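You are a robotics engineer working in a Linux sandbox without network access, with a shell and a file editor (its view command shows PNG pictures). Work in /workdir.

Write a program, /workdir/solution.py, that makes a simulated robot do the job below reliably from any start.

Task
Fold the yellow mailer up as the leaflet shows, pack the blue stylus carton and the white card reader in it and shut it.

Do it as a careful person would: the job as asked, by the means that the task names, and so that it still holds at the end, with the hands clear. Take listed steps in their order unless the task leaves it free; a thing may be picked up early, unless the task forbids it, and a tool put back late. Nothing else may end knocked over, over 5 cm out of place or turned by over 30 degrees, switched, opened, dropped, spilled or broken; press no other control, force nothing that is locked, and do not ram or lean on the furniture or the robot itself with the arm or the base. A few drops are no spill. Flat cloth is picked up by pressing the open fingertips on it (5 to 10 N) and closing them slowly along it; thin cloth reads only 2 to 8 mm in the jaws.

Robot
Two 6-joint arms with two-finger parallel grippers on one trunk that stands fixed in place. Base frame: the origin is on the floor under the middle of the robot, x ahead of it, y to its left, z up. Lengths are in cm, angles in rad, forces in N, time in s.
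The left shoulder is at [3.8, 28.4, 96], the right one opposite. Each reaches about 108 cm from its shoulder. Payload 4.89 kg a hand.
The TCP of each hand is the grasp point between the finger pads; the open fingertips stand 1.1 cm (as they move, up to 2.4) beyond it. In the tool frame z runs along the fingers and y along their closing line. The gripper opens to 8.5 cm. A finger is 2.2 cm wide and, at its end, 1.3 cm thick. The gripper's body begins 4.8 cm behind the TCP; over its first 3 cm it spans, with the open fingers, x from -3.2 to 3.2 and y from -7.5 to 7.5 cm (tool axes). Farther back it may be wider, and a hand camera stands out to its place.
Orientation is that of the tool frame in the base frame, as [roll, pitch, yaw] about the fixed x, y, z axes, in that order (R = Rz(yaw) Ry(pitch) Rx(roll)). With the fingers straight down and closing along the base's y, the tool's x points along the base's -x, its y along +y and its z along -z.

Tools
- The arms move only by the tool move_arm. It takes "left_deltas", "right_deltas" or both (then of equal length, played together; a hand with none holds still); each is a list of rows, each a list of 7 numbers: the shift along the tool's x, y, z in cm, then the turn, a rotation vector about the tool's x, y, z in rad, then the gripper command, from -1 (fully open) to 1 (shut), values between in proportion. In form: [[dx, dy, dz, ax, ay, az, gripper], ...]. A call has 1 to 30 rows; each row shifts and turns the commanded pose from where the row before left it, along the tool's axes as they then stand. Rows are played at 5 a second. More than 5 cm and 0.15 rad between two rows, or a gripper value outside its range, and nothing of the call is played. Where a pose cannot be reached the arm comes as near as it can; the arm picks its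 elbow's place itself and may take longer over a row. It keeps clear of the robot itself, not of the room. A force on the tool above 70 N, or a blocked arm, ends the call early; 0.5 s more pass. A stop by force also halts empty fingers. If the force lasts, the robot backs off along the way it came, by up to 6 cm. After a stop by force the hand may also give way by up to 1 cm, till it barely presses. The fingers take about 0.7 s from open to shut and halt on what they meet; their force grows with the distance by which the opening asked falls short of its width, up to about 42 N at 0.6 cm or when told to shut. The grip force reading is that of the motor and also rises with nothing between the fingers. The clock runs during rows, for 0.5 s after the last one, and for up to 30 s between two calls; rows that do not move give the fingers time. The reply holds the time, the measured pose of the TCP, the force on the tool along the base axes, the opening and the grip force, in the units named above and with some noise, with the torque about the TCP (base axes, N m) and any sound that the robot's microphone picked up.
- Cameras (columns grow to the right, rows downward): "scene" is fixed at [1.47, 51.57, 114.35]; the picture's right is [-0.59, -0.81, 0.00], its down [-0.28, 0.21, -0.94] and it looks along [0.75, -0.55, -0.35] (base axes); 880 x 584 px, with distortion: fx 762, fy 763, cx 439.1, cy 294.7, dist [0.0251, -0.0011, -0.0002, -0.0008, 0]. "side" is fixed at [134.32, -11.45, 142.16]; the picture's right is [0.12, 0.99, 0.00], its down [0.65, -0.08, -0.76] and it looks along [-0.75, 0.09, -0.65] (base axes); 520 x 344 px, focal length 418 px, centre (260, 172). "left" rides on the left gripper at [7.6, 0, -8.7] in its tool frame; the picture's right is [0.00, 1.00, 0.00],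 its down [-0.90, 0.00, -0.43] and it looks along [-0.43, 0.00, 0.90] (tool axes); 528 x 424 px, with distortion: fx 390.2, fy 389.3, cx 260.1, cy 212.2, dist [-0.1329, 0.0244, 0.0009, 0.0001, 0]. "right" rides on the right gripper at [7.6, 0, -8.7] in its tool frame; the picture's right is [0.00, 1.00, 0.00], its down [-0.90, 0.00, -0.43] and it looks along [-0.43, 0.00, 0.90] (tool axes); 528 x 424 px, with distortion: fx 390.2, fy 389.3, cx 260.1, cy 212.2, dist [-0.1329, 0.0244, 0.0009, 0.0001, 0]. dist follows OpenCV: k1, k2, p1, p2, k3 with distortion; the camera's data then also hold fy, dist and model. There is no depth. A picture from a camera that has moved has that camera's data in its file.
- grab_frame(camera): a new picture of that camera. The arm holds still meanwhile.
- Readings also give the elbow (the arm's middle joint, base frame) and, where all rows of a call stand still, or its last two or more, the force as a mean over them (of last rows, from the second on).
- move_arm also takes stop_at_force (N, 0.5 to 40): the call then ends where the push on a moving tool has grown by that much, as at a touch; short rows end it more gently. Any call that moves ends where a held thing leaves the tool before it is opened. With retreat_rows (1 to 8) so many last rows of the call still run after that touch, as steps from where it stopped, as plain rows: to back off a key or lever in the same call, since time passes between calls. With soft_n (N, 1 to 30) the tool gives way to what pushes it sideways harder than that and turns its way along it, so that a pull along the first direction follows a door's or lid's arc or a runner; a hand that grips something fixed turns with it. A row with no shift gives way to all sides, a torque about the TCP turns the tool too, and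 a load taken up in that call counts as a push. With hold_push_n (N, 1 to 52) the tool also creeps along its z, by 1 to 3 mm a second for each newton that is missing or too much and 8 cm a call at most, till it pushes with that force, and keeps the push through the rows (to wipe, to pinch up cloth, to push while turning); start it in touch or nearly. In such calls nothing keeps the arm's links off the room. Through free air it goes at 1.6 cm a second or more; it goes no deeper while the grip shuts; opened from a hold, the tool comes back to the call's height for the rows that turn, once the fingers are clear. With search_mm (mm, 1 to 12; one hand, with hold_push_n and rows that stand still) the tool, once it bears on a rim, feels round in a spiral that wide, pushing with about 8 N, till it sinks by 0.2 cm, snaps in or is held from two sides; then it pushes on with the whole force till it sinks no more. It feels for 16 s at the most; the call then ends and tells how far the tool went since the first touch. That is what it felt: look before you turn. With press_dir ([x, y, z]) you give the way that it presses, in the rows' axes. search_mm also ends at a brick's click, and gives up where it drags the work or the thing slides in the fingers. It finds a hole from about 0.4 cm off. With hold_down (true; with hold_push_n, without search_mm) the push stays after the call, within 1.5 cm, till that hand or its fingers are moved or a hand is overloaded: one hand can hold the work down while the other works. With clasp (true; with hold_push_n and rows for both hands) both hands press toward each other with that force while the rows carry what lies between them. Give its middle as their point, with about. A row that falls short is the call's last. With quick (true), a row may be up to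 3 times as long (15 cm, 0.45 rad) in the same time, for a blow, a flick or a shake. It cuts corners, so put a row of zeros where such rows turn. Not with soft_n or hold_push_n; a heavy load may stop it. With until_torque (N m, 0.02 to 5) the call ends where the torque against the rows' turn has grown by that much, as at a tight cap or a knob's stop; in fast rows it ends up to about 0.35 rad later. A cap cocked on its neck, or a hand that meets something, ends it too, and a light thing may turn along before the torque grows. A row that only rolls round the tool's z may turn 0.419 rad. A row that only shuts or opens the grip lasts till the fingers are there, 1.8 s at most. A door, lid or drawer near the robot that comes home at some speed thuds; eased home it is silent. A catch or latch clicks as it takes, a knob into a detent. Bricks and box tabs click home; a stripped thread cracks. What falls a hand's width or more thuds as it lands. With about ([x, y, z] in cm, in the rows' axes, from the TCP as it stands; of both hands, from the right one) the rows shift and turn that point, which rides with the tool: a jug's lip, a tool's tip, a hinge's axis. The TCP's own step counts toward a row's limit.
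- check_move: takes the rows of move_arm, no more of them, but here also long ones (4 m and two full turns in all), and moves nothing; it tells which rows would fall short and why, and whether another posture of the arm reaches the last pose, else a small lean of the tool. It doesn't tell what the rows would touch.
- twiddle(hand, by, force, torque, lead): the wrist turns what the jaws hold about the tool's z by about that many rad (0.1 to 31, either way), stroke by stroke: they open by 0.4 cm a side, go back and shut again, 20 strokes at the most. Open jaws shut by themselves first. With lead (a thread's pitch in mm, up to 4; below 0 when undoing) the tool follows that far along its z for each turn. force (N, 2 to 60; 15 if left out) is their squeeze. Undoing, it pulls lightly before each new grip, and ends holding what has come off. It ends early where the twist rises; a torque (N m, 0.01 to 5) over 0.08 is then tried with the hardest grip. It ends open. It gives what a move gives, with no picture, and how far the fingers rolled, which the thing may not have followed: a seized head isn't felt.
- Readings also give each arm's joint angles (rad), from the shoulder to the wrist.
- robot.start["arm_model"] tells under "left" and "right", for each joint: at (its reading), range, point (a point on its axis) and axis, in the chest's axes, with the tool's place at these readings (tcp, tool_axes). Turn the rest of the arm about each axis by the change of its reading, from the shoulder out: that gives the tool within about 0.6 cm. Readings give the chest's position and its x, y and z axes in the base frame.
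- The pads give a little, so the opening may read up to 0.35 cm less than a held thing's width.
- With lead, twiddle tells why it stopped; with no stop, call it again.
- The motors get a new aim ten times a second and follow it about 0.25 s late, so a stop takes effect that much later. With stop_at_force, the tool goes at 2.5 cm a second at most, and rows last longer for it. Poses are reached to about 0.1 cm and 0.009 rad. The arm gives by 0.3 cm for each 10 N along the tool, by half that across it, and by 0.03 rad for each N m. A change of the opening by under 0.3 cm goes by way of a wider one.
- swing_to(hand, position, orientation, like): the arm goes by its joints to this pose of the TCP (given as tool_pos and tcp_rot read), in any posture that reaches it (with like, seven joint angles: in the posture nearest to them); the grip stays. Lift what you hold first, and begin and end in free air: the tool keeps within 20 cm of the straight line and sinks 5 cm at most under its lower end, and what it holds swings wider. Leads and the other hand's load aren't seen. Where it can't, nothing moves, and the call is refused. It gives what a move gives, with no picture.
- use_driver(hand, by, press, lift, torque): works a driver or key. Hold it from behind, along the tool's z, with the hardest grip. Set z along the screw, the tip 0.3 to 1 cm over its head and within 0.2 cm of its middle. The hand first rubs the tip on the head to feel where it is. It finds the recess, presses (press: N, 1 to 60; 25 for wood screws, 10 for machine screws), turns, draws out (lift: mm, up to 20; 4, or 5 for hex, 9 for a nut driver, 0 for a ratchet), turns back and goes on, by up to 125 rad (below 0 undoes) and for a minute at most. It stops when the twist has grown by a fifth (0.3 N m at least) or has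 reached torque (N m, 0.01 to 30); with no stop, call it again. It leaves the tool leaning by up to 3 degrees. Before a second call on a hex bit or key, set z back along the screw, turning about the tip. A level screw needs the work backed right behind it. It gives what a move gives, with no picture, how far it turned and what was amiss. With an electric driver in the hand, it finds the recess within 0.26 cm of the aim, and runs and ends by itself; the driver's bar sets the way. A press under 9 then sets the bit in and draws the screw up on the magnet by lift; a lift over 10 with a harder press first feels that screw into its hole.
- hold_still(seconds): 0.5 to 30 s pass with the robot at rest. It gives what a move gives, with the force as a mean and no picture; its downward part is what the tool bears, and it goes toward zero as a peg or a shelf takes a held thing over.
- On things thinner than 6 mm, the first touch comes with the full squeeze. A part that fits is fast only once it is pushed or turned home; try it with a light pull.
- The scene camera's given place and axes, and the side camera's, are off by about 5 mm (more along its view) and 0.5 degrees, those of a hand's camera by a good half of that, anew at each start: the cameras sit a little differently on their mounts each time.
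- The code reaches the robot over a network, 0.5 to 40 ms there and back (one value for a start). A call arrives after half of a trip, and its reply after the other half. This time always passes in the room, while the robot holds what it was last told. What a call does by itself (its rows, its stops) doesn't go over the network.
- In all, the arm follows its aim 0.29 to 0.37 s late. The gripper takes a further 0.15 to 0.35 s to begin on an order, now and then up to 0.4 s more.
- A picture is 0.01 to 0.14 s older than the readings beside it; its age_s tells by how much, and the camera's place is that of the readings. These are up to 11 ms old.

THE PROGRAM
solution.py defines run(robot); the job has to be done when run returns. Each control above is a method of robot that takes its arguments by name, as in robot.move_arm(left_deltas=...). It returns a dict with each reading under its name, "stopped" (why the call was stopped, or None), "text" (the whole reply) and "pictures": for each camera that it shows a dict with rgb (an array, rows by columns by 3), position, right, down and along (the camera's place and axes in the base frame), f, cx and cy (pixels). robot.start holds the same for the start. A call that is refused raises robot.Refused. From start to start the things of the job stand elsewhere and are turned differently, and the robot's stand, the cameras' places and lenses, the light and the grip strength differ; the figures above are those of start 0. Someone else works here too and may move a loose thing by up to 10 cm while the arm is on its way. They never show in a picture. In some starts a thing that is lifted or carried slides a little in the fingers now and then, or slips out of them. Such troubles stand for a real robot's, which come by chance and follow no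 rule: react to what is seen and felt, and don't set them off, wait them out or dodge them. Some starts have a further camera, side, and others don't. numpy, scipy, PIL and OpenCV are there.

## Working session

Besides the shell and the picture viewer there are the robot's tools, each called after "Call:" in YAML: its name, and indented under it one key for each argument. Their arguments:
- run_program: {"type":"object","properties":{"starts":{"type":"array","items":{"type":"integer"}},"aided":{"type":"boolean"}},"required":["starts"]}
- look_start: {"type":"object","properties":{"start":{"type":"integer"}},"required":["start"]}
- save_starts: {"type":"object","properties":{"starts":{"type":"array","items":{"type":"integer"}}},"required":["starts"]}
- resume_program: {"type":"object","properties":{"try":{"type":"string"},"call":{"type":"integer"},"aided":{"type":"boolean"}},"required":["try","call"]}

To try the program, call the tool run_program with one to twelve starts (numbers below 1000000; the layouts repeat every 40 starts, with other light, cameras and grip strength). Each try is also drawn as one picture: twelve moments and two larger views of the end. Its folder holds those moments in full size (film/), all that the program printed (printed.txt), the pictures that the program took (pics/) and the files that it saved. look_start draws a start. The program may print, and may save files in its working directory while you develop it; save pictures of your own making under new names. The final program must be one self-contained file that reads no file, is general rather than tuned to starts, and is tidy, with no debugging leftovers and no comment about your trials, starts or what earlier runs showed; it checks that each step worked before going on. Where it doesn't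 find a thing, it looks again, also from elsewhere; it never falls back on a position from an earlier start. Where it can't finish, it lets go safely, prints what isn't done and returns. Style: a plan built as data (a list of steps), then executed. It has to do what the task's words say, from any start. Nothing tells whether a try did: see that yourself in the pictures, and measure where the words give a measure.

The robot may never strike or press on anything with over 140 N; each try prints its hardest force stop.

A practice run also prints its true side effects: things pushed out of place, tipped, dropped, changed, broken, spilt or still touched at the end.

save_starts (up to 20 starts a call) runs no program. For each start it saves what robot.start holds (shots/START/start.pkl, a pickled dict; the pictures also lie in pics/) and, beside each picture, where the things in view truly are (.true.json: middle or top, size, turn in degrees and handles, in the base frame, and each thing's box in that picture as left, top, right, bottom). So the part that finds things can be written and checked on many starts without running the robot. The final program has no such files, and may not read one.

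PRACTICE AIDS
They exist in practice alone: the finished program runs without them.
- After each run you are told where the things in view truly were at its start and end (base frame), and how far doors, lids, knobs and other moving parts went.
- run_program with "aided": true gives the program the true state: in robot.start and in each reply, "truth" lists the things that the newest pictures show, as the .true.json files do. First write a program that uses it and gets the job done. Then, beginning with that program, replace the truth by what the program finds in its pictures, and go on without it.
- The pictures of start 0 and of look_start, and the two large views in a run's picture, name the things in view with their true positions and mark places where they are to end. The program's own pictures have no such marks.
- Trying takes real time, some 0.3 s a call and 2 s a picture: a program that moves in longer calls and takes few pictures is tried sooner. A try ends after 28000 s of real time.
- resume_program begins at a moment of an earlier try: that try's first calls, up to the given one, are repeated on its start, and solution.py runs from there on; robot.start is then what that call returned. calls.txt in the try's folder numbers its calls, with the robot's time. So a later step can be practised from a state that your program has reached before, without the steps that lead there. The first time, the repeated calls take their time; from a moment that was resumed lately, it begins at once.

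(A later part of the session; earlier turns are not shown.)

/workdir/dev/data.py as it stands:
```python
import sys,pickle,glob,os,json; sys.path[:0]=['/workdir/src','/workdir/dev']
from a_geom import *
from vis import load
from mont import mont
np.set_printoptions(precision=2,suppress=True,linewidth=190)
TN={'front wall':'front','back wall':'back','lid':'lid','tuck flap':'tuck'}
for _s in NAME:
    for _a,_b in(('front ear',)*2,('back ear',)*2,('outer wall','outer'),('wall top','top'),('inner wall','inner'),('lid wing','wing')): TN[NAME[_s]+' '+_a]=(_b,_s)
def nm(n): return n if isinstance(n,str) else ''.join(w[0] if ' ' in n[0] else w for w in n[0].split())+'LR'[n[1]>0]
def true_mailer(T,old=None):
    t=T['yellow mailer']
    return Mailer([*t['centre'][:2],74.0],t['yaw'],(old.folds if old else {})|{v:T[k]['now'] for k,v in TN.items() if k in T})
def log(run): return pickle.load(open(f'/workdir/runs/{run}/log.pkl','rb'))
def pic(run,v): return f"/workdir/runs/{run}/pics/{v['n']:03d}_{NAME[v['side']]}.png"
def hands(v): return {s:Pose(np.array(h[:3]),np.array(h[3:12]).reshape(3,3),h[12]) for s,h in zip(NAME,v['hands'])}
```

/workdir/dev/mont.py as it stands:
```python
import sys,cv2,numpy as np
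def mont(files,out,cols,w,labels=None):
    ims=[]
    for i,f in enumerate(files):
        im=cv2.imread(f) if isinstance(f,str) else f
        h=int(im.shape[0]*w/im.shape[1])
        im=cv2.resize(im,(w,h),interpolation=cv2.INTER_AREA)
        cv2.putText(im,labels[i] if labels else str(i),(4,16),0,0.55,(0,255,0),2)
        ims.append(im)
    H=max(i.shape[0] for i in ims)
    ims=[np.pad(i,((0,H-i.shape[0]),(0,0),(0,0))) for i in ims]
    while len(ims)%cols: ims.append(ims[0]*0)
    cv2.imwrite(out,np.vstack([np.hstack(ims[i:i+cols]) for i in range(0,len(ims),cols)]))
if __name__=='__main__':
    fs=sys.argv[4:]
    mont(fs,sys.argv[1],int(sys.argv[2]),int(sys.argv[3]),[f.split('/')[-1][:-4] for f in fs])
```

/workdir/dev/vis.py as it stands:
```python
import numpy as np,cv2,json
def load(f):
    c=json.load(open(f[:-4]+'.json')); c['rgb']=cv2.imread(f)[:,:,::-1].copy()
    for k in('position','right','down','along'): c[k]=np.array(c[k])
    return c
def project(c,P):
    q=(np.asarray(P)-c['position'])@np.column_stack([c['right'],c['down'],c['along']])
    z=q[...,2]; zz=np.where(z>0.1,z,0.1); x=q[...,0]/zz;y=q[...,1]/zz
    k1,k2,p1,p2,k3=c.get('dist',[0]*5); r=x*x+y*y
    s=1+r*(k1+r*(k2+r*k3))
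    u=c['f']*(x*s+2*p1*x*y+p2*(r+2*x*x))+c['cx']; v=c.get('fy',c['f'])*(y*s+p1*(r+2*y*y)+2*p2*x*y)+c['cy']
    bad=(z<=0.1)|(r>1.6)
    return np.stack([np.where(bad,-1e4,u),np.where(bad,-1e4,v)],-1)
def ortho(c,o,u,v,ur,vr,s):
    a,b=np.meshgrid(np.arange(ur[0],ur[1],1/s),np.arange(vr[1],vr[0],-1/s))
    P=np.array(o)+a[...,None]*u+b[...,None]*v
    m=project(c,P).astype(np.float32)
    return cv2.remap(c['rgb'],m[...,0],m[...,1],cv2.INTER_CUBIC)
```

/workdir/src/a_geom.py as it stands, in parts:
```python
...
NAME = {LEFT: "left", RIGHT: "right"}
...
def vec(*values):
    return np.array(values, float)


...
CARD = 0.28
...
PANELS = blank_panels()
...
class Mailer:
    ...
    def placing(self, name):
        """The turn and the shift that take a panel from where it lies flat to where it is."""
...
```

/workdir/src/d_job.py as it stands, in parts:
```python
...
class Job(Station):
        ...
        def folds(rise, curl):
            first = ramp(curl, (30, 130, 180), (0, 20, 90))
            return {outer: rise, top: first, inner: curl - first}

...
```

View /workdir/pics/m1.png

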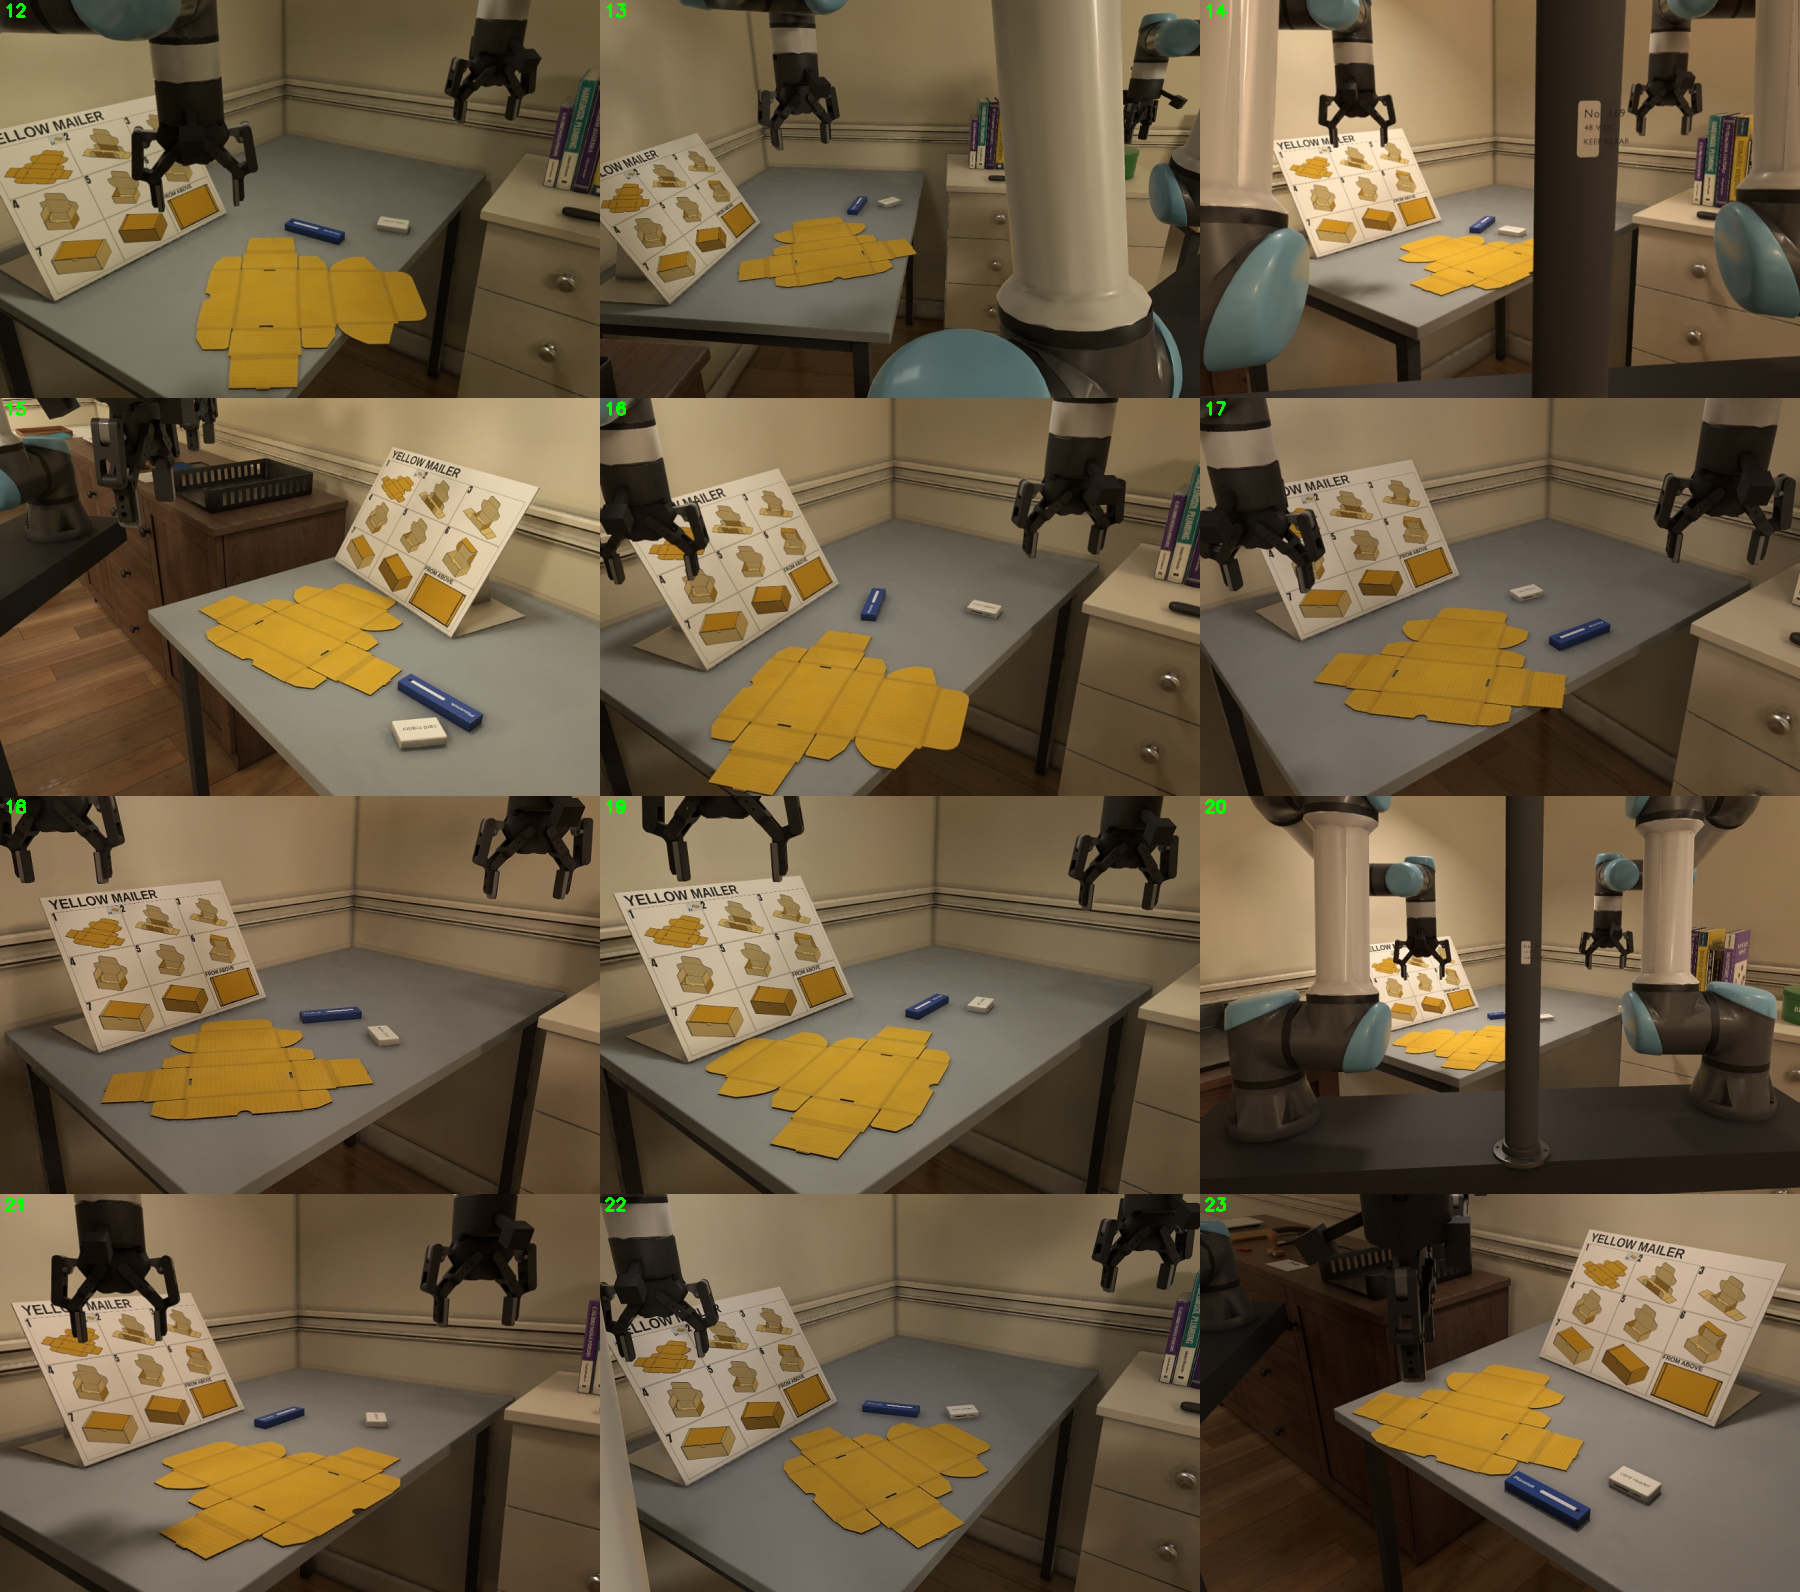

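View /workdir/pics/m2.png

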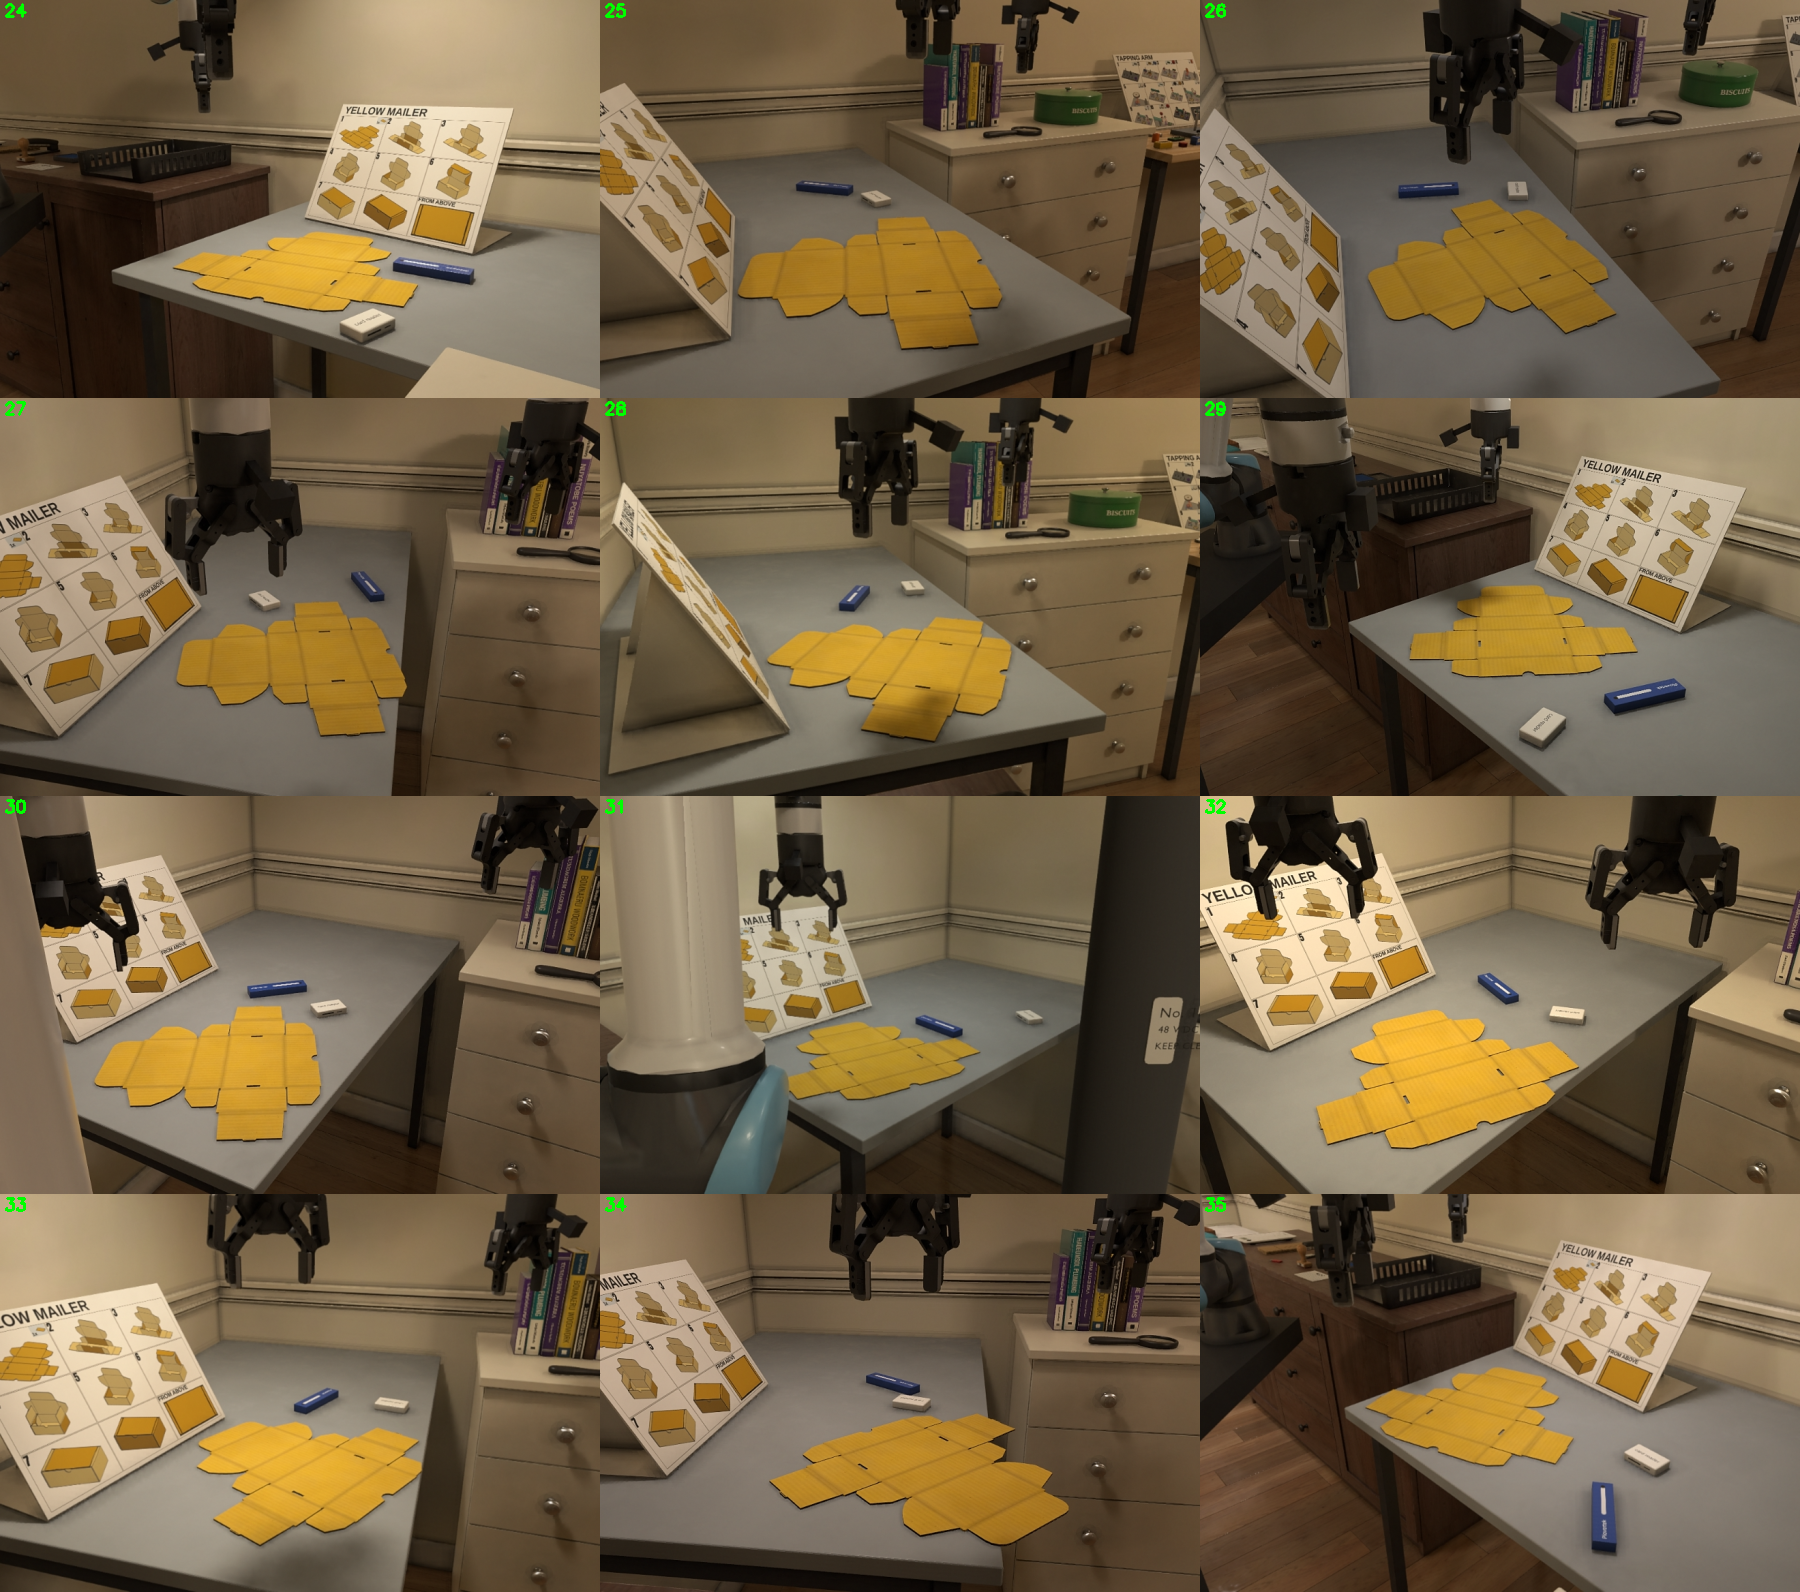

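View /workdir/pics/m3.png

```text
The path /workdir/pics/m3.png does not exist. Please provide a valid path.
```

```bash
cd /workdir; ls runs/035_start7/pics | head -40; ls runs/035_start7/pics | wc -l; head -14 runs/035_start7/calls.txt | cut -c1-150; cat runs/035_start7/pics/002_left.json
```

```text
000_left.json
000_left.png
000_right.json
000_right.png
000_scene.json
000_scene.png
000_side.json
000_side.png
002_left.json
002_left.png
003_right.json
003_right.png
004_scene.json
004_scene.png
012_left.json
012_left.png
013_right.json
013_right.png
022_left.json
022_left.png
023_right.json
023_right.png
024_left.json
024_left.png
025_right.json
025_right.png
026_left.json
026_left.png
028_left.json
028_left.png
031_left.json
031_left.png
033_left.json
033_left.png
039_right.json
039_right.png
041_right.json
041_right.png
044_right.json
044_right.png
174
1 2.5 s move_arm
2 2.5 s grab_frame
3 2.6 s grab_frame
4 2.6 s grab_frame
5 5.9 s move_arm
6 7.8 s move_arm
7 13.9 s move_arm
8 15.5 s move_arm
9 18.6 s move_arm
10 18.6 s grab_frame
11 18.6 s grab_frame
12 22.3 s move_arm
13 24.3 s move_arm
14 27.9 s move_arm
{"position": [50.57, 22.97, 128.6], "right": [0.0029, 1.0, 0.0058], "down": [0.9801, -0.0039, 0.1984], "along": [0.1984, 0.0051, -0.9801], "f": 390.2, "cx": 260.1, "cy": 212.2, "fy": 389.3, "dist": [-0.1329, 0.0244, 0.0009, 0.0001, 0], "model": "radial", "age_s": 0.037}
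```

```bash
cd /workdir; python3 - <<'EOF'
import re
s=open('dev/data.py').read()
s=s.replace('''def log(run): return pickle.load(open(f'/workdir/runs/{run}/log.pkl','rb'))
def pic(run,v): return f"/workdir/runs/{run}/pics/{v['n']:03d}_{NAME[v['side']]}.png"''','''def log(run):
    L=pickle.load(open(f'/workdir/runs/{run}/log.pkl','rb'))
    fs=sorted(f for f in glob.glob(f'/workdir/runs/{run}/pics/*.png') if f.endswith(('left.png','right.png')) and '/000_' not in f)
    vs=sorted({v['n']:v for e in L for v in e['views']}.items())
    by={n:f for (n,v),f in zip(vs,fs)}
    for e in L:
        for v in e['views']:
            v['file']=by[v['n']]; assert v['file'].endswith(NAME[v['side']]+'.png')
    return L
def pic(run,v): return v['file']''')
open('dev/data.py','w').write(s)
EOF
python3 - <<'EOF'
import sys; sys.path.insert(0,'/workdir/dev')
from data import *
L=log('035_start7')
fs=[pic('035_start7',v) for e in L for v in e['views']]; lb=[f"{i}:{e['kind'][:3]} {v['n']}" for i,e in enumerate(L) for v in e['views']]
mont(fs[:25],'pics/m1.png',5,390,lb[:25]); mont(fs[25:50],'pics/m2.png',5,390,lb[25:50]); mont(fs[50:75],'pics/m3.png',5,390,lb[50:75])
print(json.dumps(L[5]['T']['yellow mailer'])); print(json.dumps(L[5]['T']['front wall']))
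EOF
```

```text
{"name": "yellow mailer", "centre": [55.0, 12.1, 74.2], "size": [17.6, 10.3, 0.3], "yaw": -88.0, "tilt": 0, "foot_top_z": [74.0, 74.3]}
{"name": "yellow mailer front wall", "centre": [47.0, 11.8, 74.2], "moves": "turns", "axis": [-0.04, 1.0, 0.0], "pivot": [49.9, 11.9, 74.2], "now": 0.1, "shut_open": [90.0, 0.0]}
```

View /workdir/pics/m1.png

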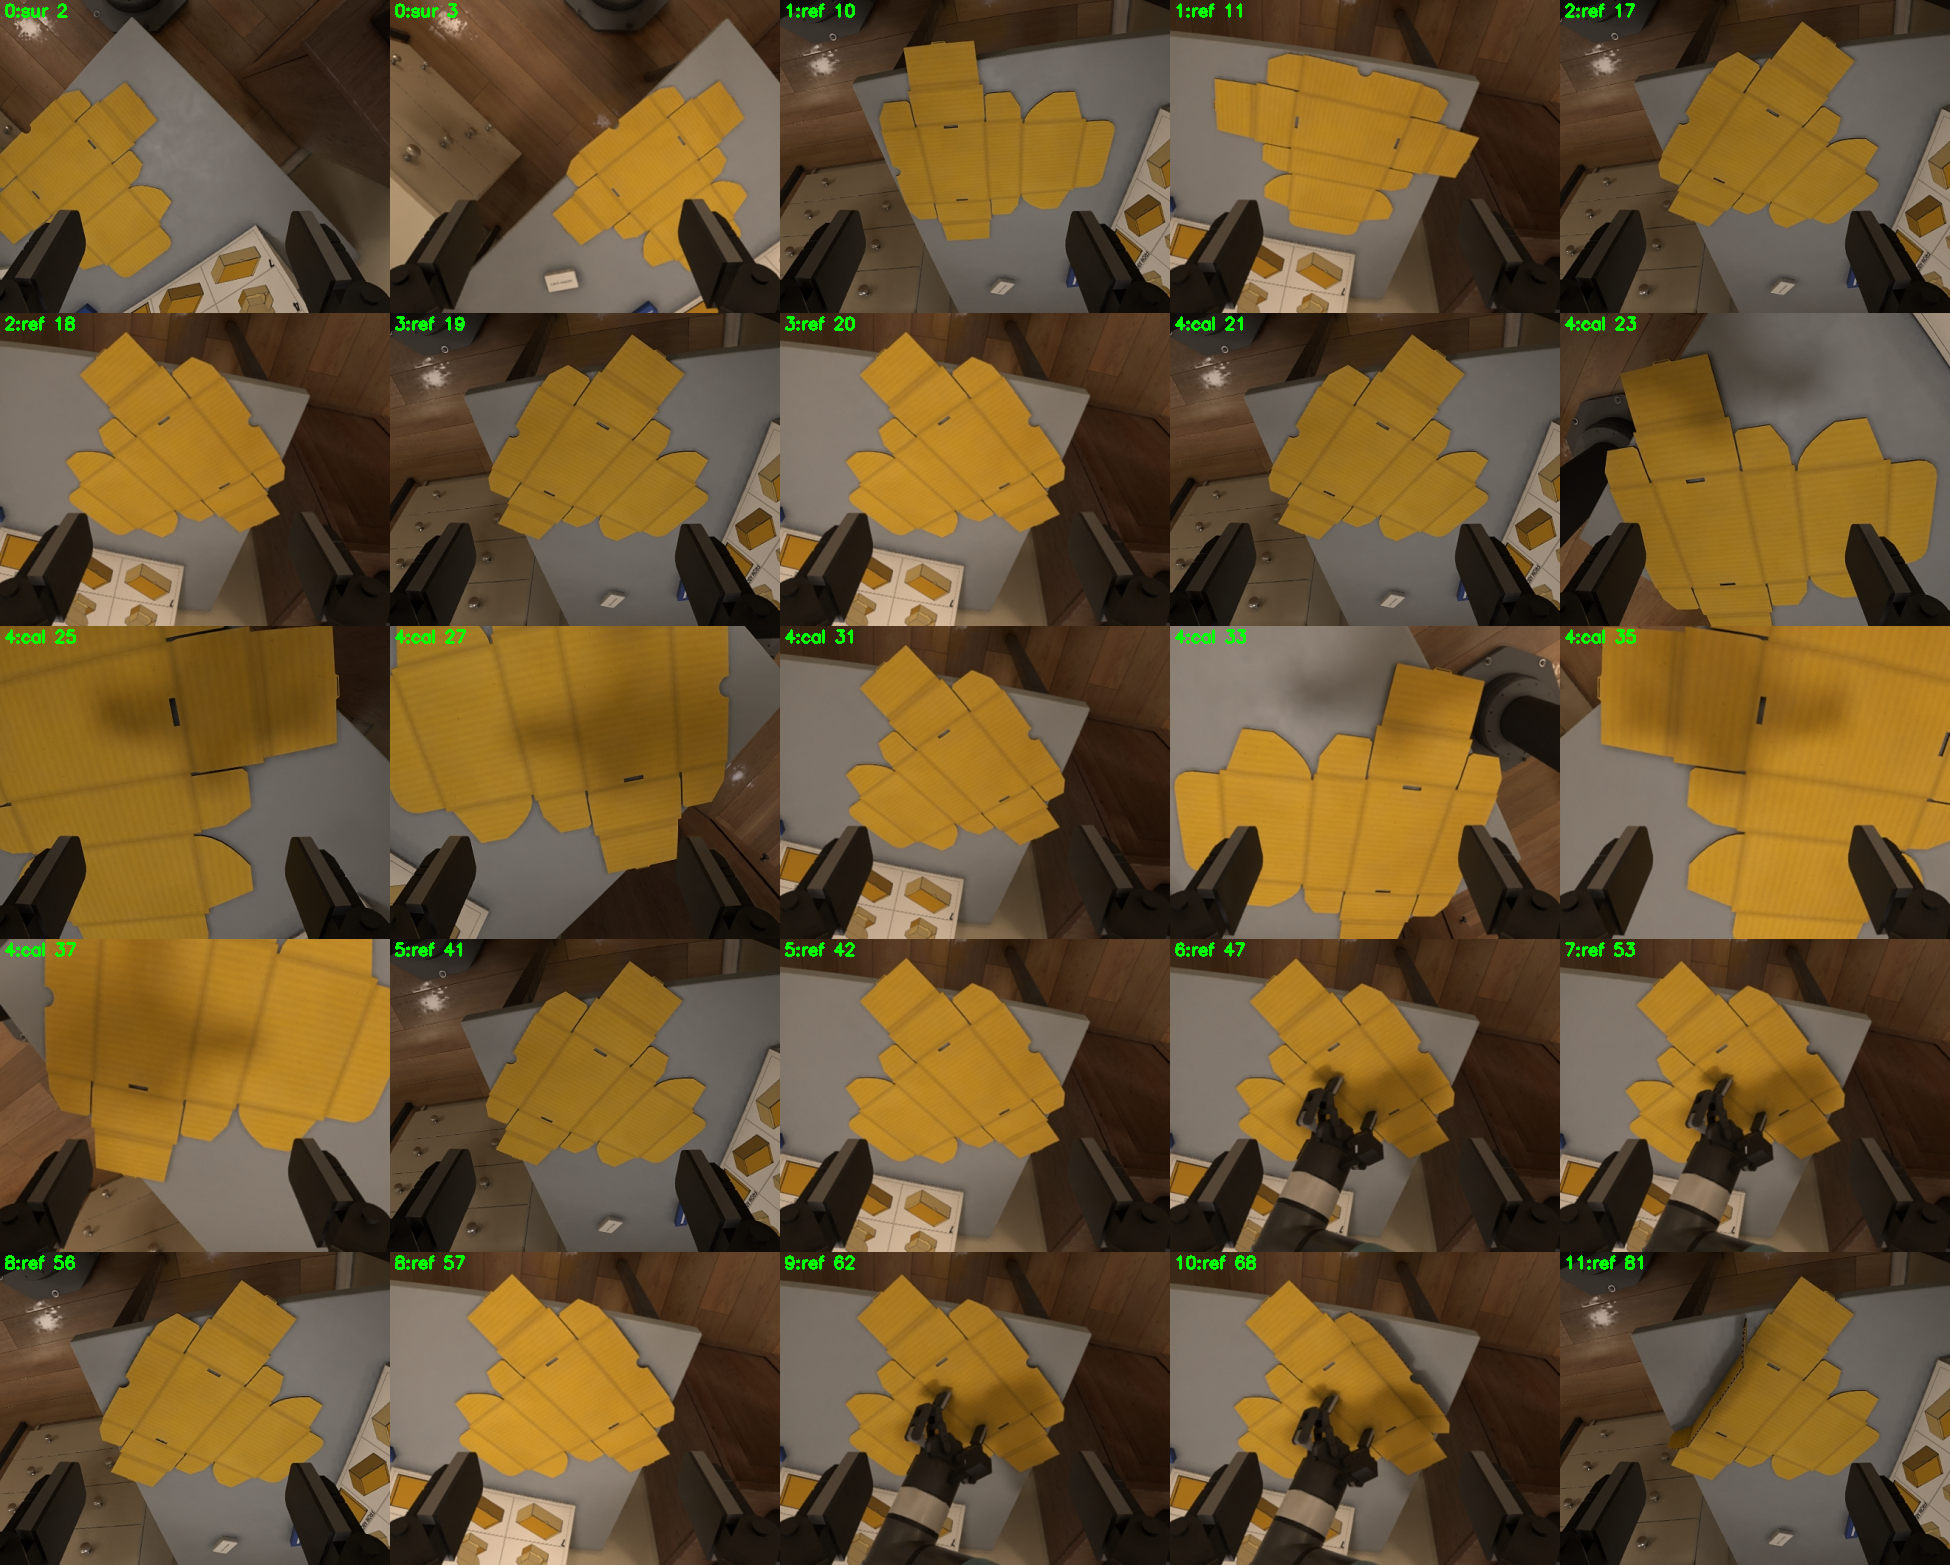

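View /workdir/pics/m2.png

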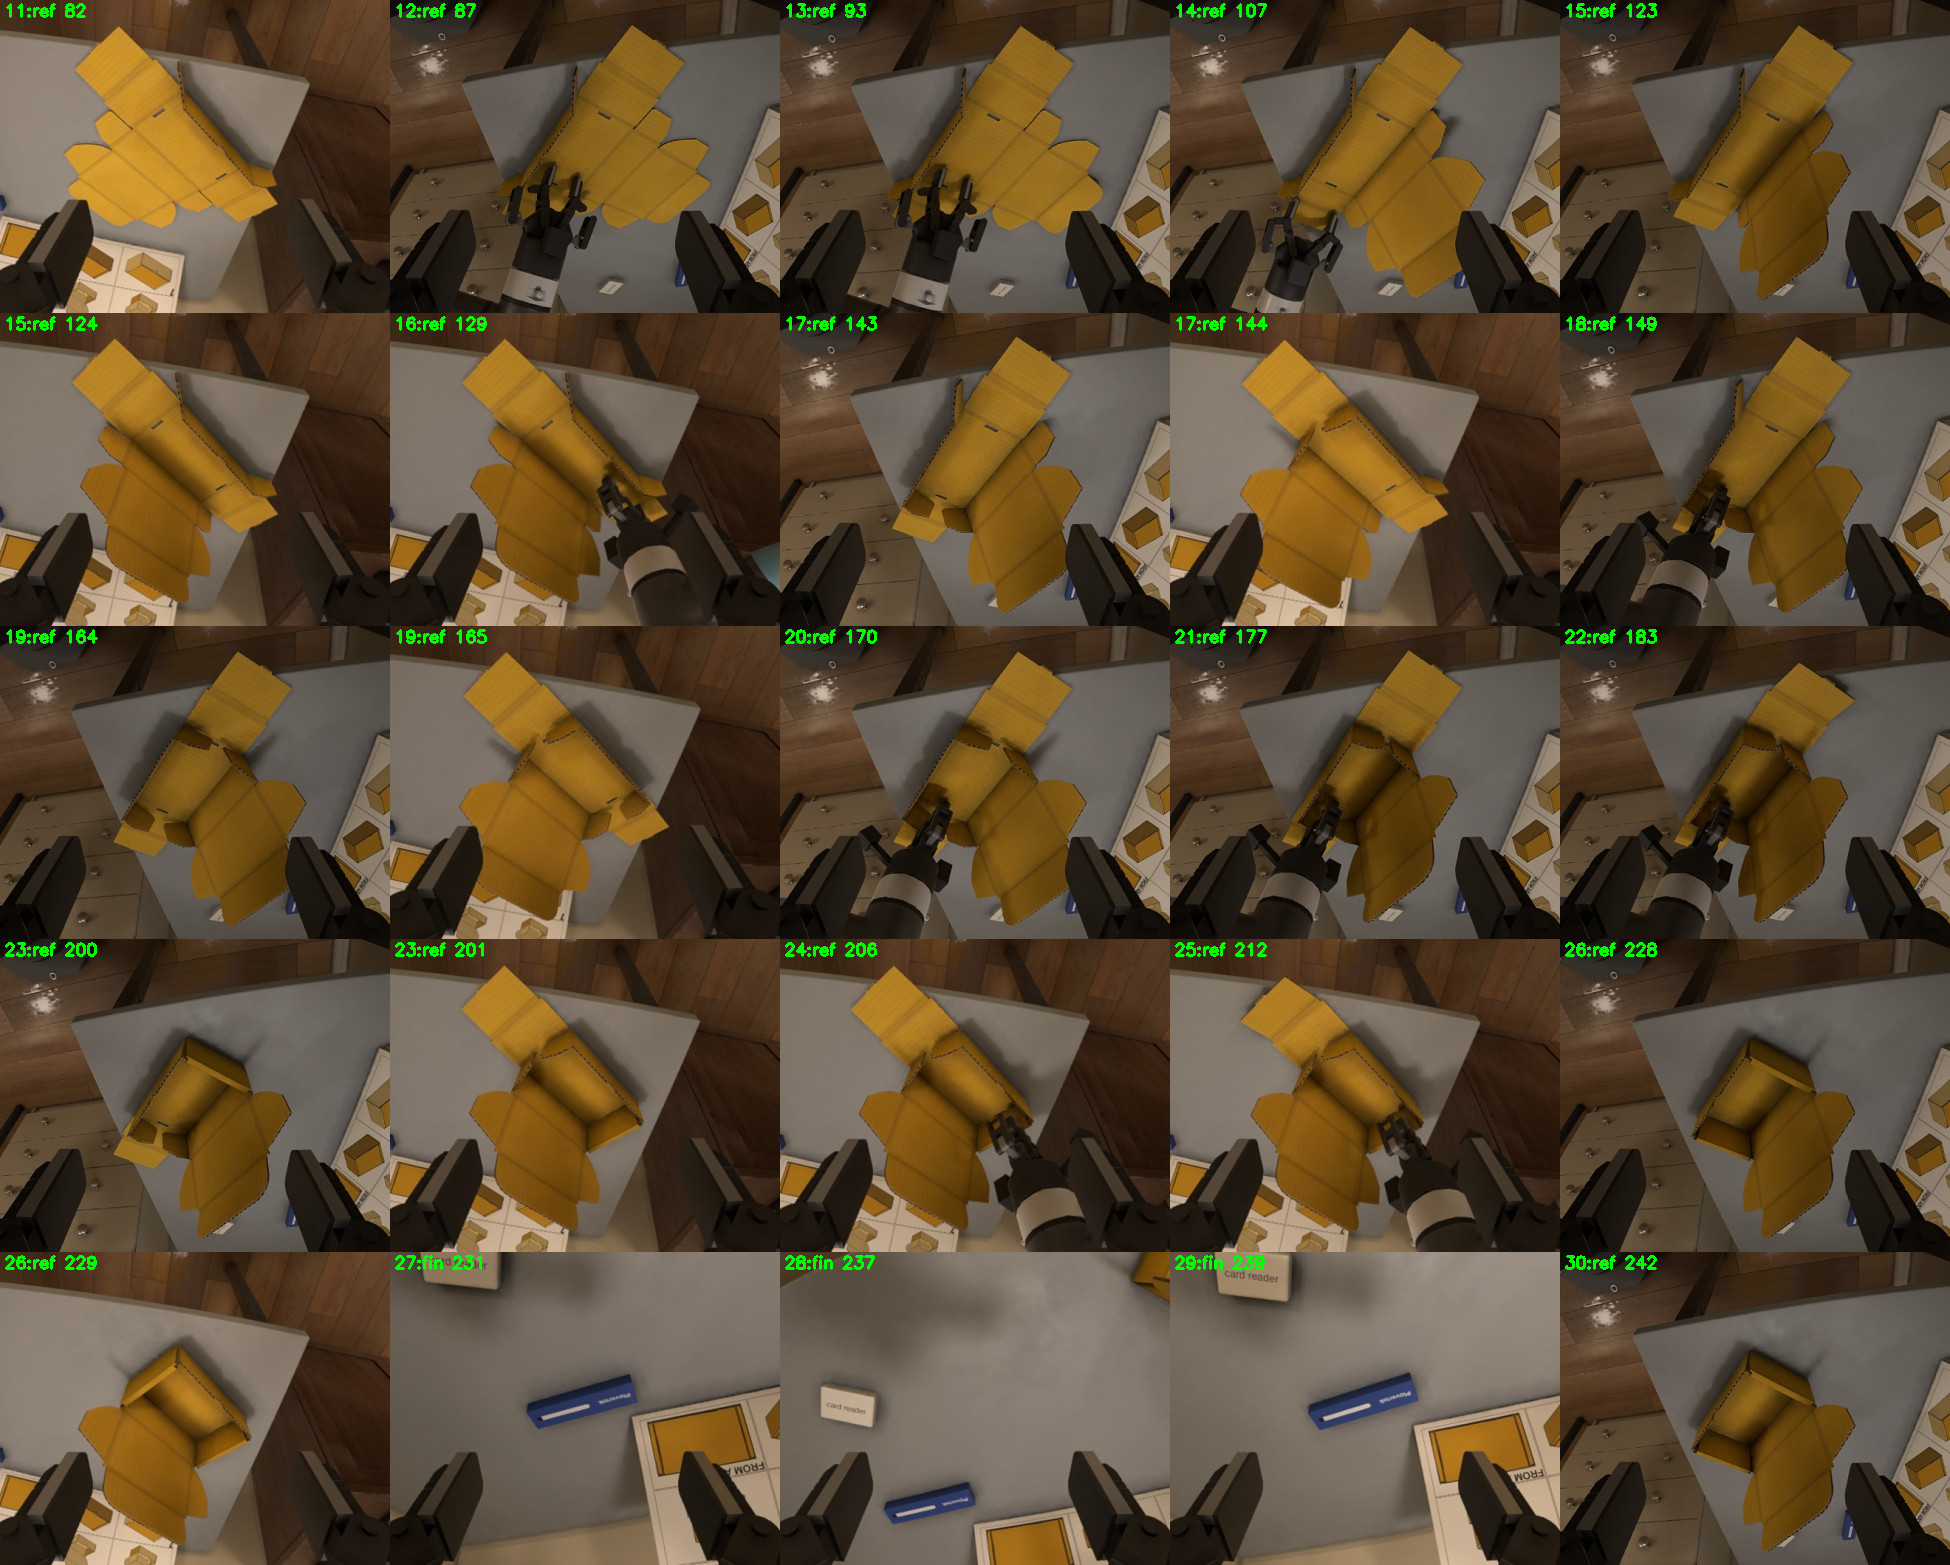

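View /workdir/pics/m3.png

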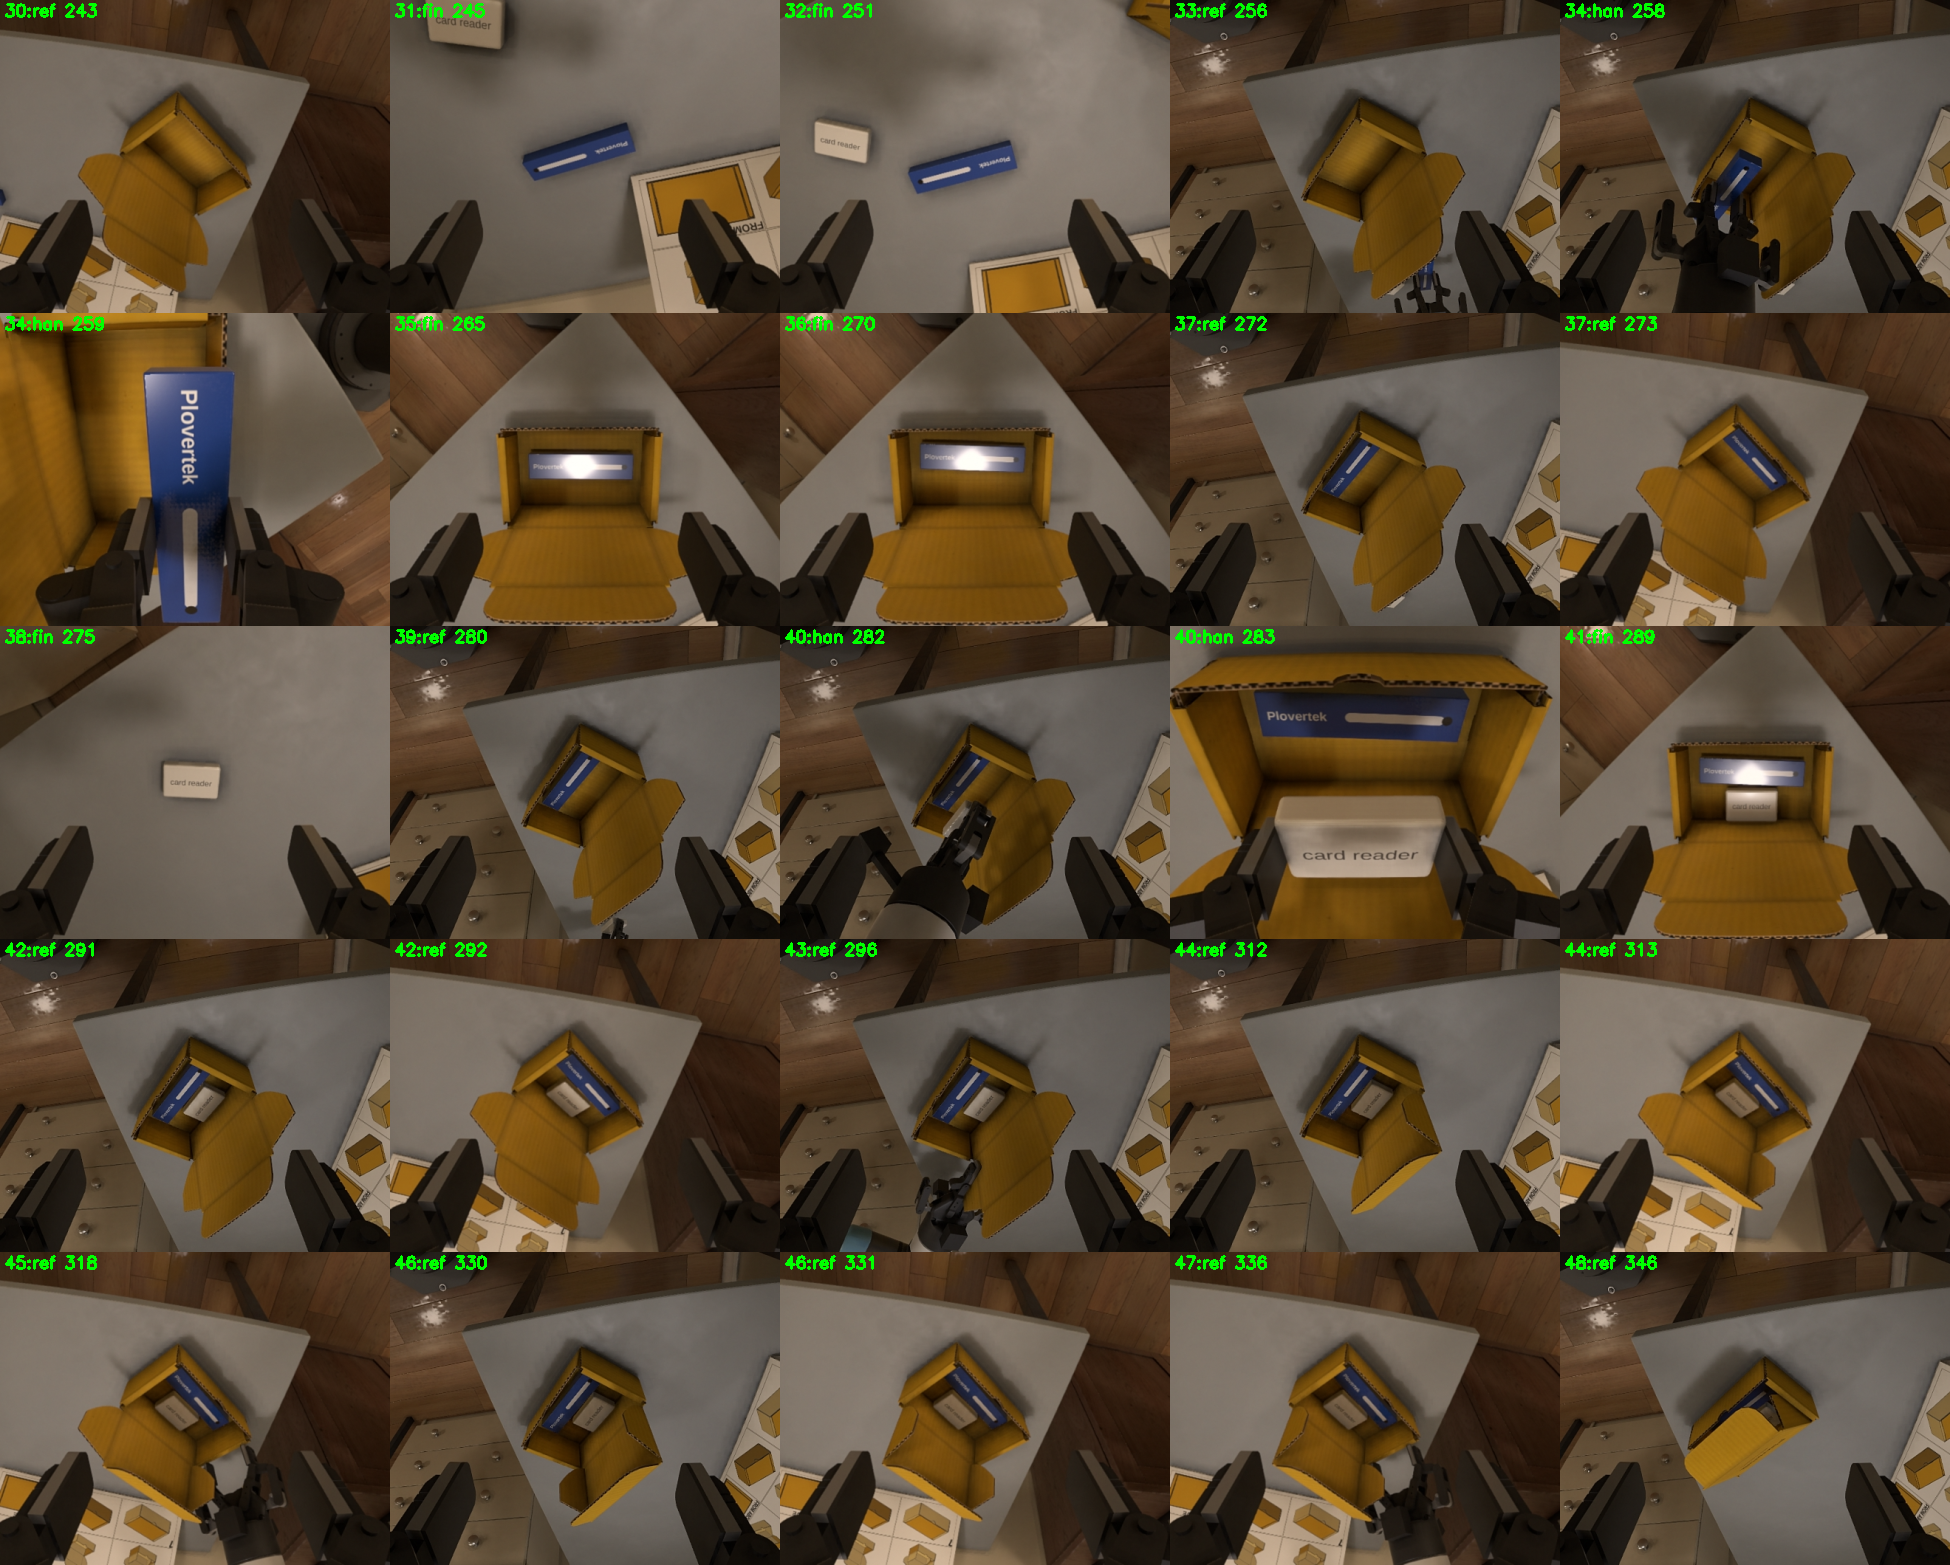

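```bash
cd /workdir; python3 - <<'EOF'
import sys; sys.path.insert(0,'/workdir/dev')
from data import *
from vis import project
L=log('035_start7'); ims=[]
for i,k in((10,0),(19,0),(22,0),(26,1),(46,0),(52,1)):
    e=L[i]; c=load(e['views'][k]['file']); m=true_mailer(e['T'])
    mid=project(c,m.origin+m.R@vec(0,2,4)).astype(int); x0,y0=max(0,mid[0]-150),max(0,mid[1]-140)
    S=2.15
    im=cv2.resize(np.clip(c['rgb'][y0:y0+300,x0:x0+300,::-1]*1.35,0,255).astype(np.uint8),None,fx=S,fy=S,interpolation=cv2.INTER_CUBIC)
    for n,p in PANELS.items():
        R,t=m.placing(n); P=m.origin+(np.c_[np.array(p.outline),np.full(len(p.outline),CARD/2)]@R.T+t)@m.R.T
        for q in (project(c,P)-(x0,y0)+.5)*S-.5: cv2.circle(im,tuple(np.round(q).astype(int)),1,(255,255,0),-1)
    ims.append(im); print(i,{nm(k):round(v) for k,v in m.folds.items()})
mont(ims,'pics/m1.png',3,645)
EOF
```

```text
10 {'front': 33, 'back': 0, 'lid': 0, 'tuck': 0, 'feL': 0, 'beL': 0, 'outerL': 0, 'topL': 0, 'innerL': 0, 'wingL': 0, 'feR': 0, 'beR': 0, 'outerR': 0, 'topR': 0, 'innerR': 0, 'wingR': 0}
19 {'front': 74, 'back': 70, 'lid': 0, 'tuck': 15, 'feL': 82, 'beL': 83, 'outerL': 0, 'topL': 0, 'innerL': 0, 'wingL': 0, 'feR': 81, 'beR': 78, 'outerR': 0, 'topR': 0, 'innerR': 1, 'wingR': 0}
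22 {'front': 87, 'back': 85, 'lid': 1, 'tuck': 15, 'feL': 82, 'beL': 82, 'outerL': 0, 'topL': 0, 'innerL': 27, 'wingL': 0, 'feR': 80, 'beR': 78, 'outerR': 0, 'topR': 0, 'innerR': 0, 'wingR': 0}
26 {'front': 84, 'back': 84, 'lid': 1, 'tuck': 15, 'feL': 89, 'beL': 89, 'outerL': 90, 'topL': 82, 'innerL': 98, 'wingL': 0, 'feR': 89, 'beR': 89, 'outerR': 89, 'topR': 88, 'innerR': 91, 'wingR': 0}
46 {'front': 84, 'back': 86, 'lid': -1, 'tuck': 66, 'feL': 89, 'beL': 89, 'outerL': 90, 'topL': 81, 'innerL': 98, 'wingL': 85, 'feR': 89, 'beR': 89, 'outerR': 90, 'topR': 86, 'innerR': 93, 'wingR': 87}
52 {'front': 82, 'back': 91, 'lid': 91, 'tuck': 88, 'feL': 90, 'beL': 90, 'outerL': 90, 'topL': 78, 'innerL': 101, 'wingL': 89, 'feR': 90, 'beR': 90, 'outerR': 90, 'topR': 79, 'innerR': 100, 'wingR': 89}
```

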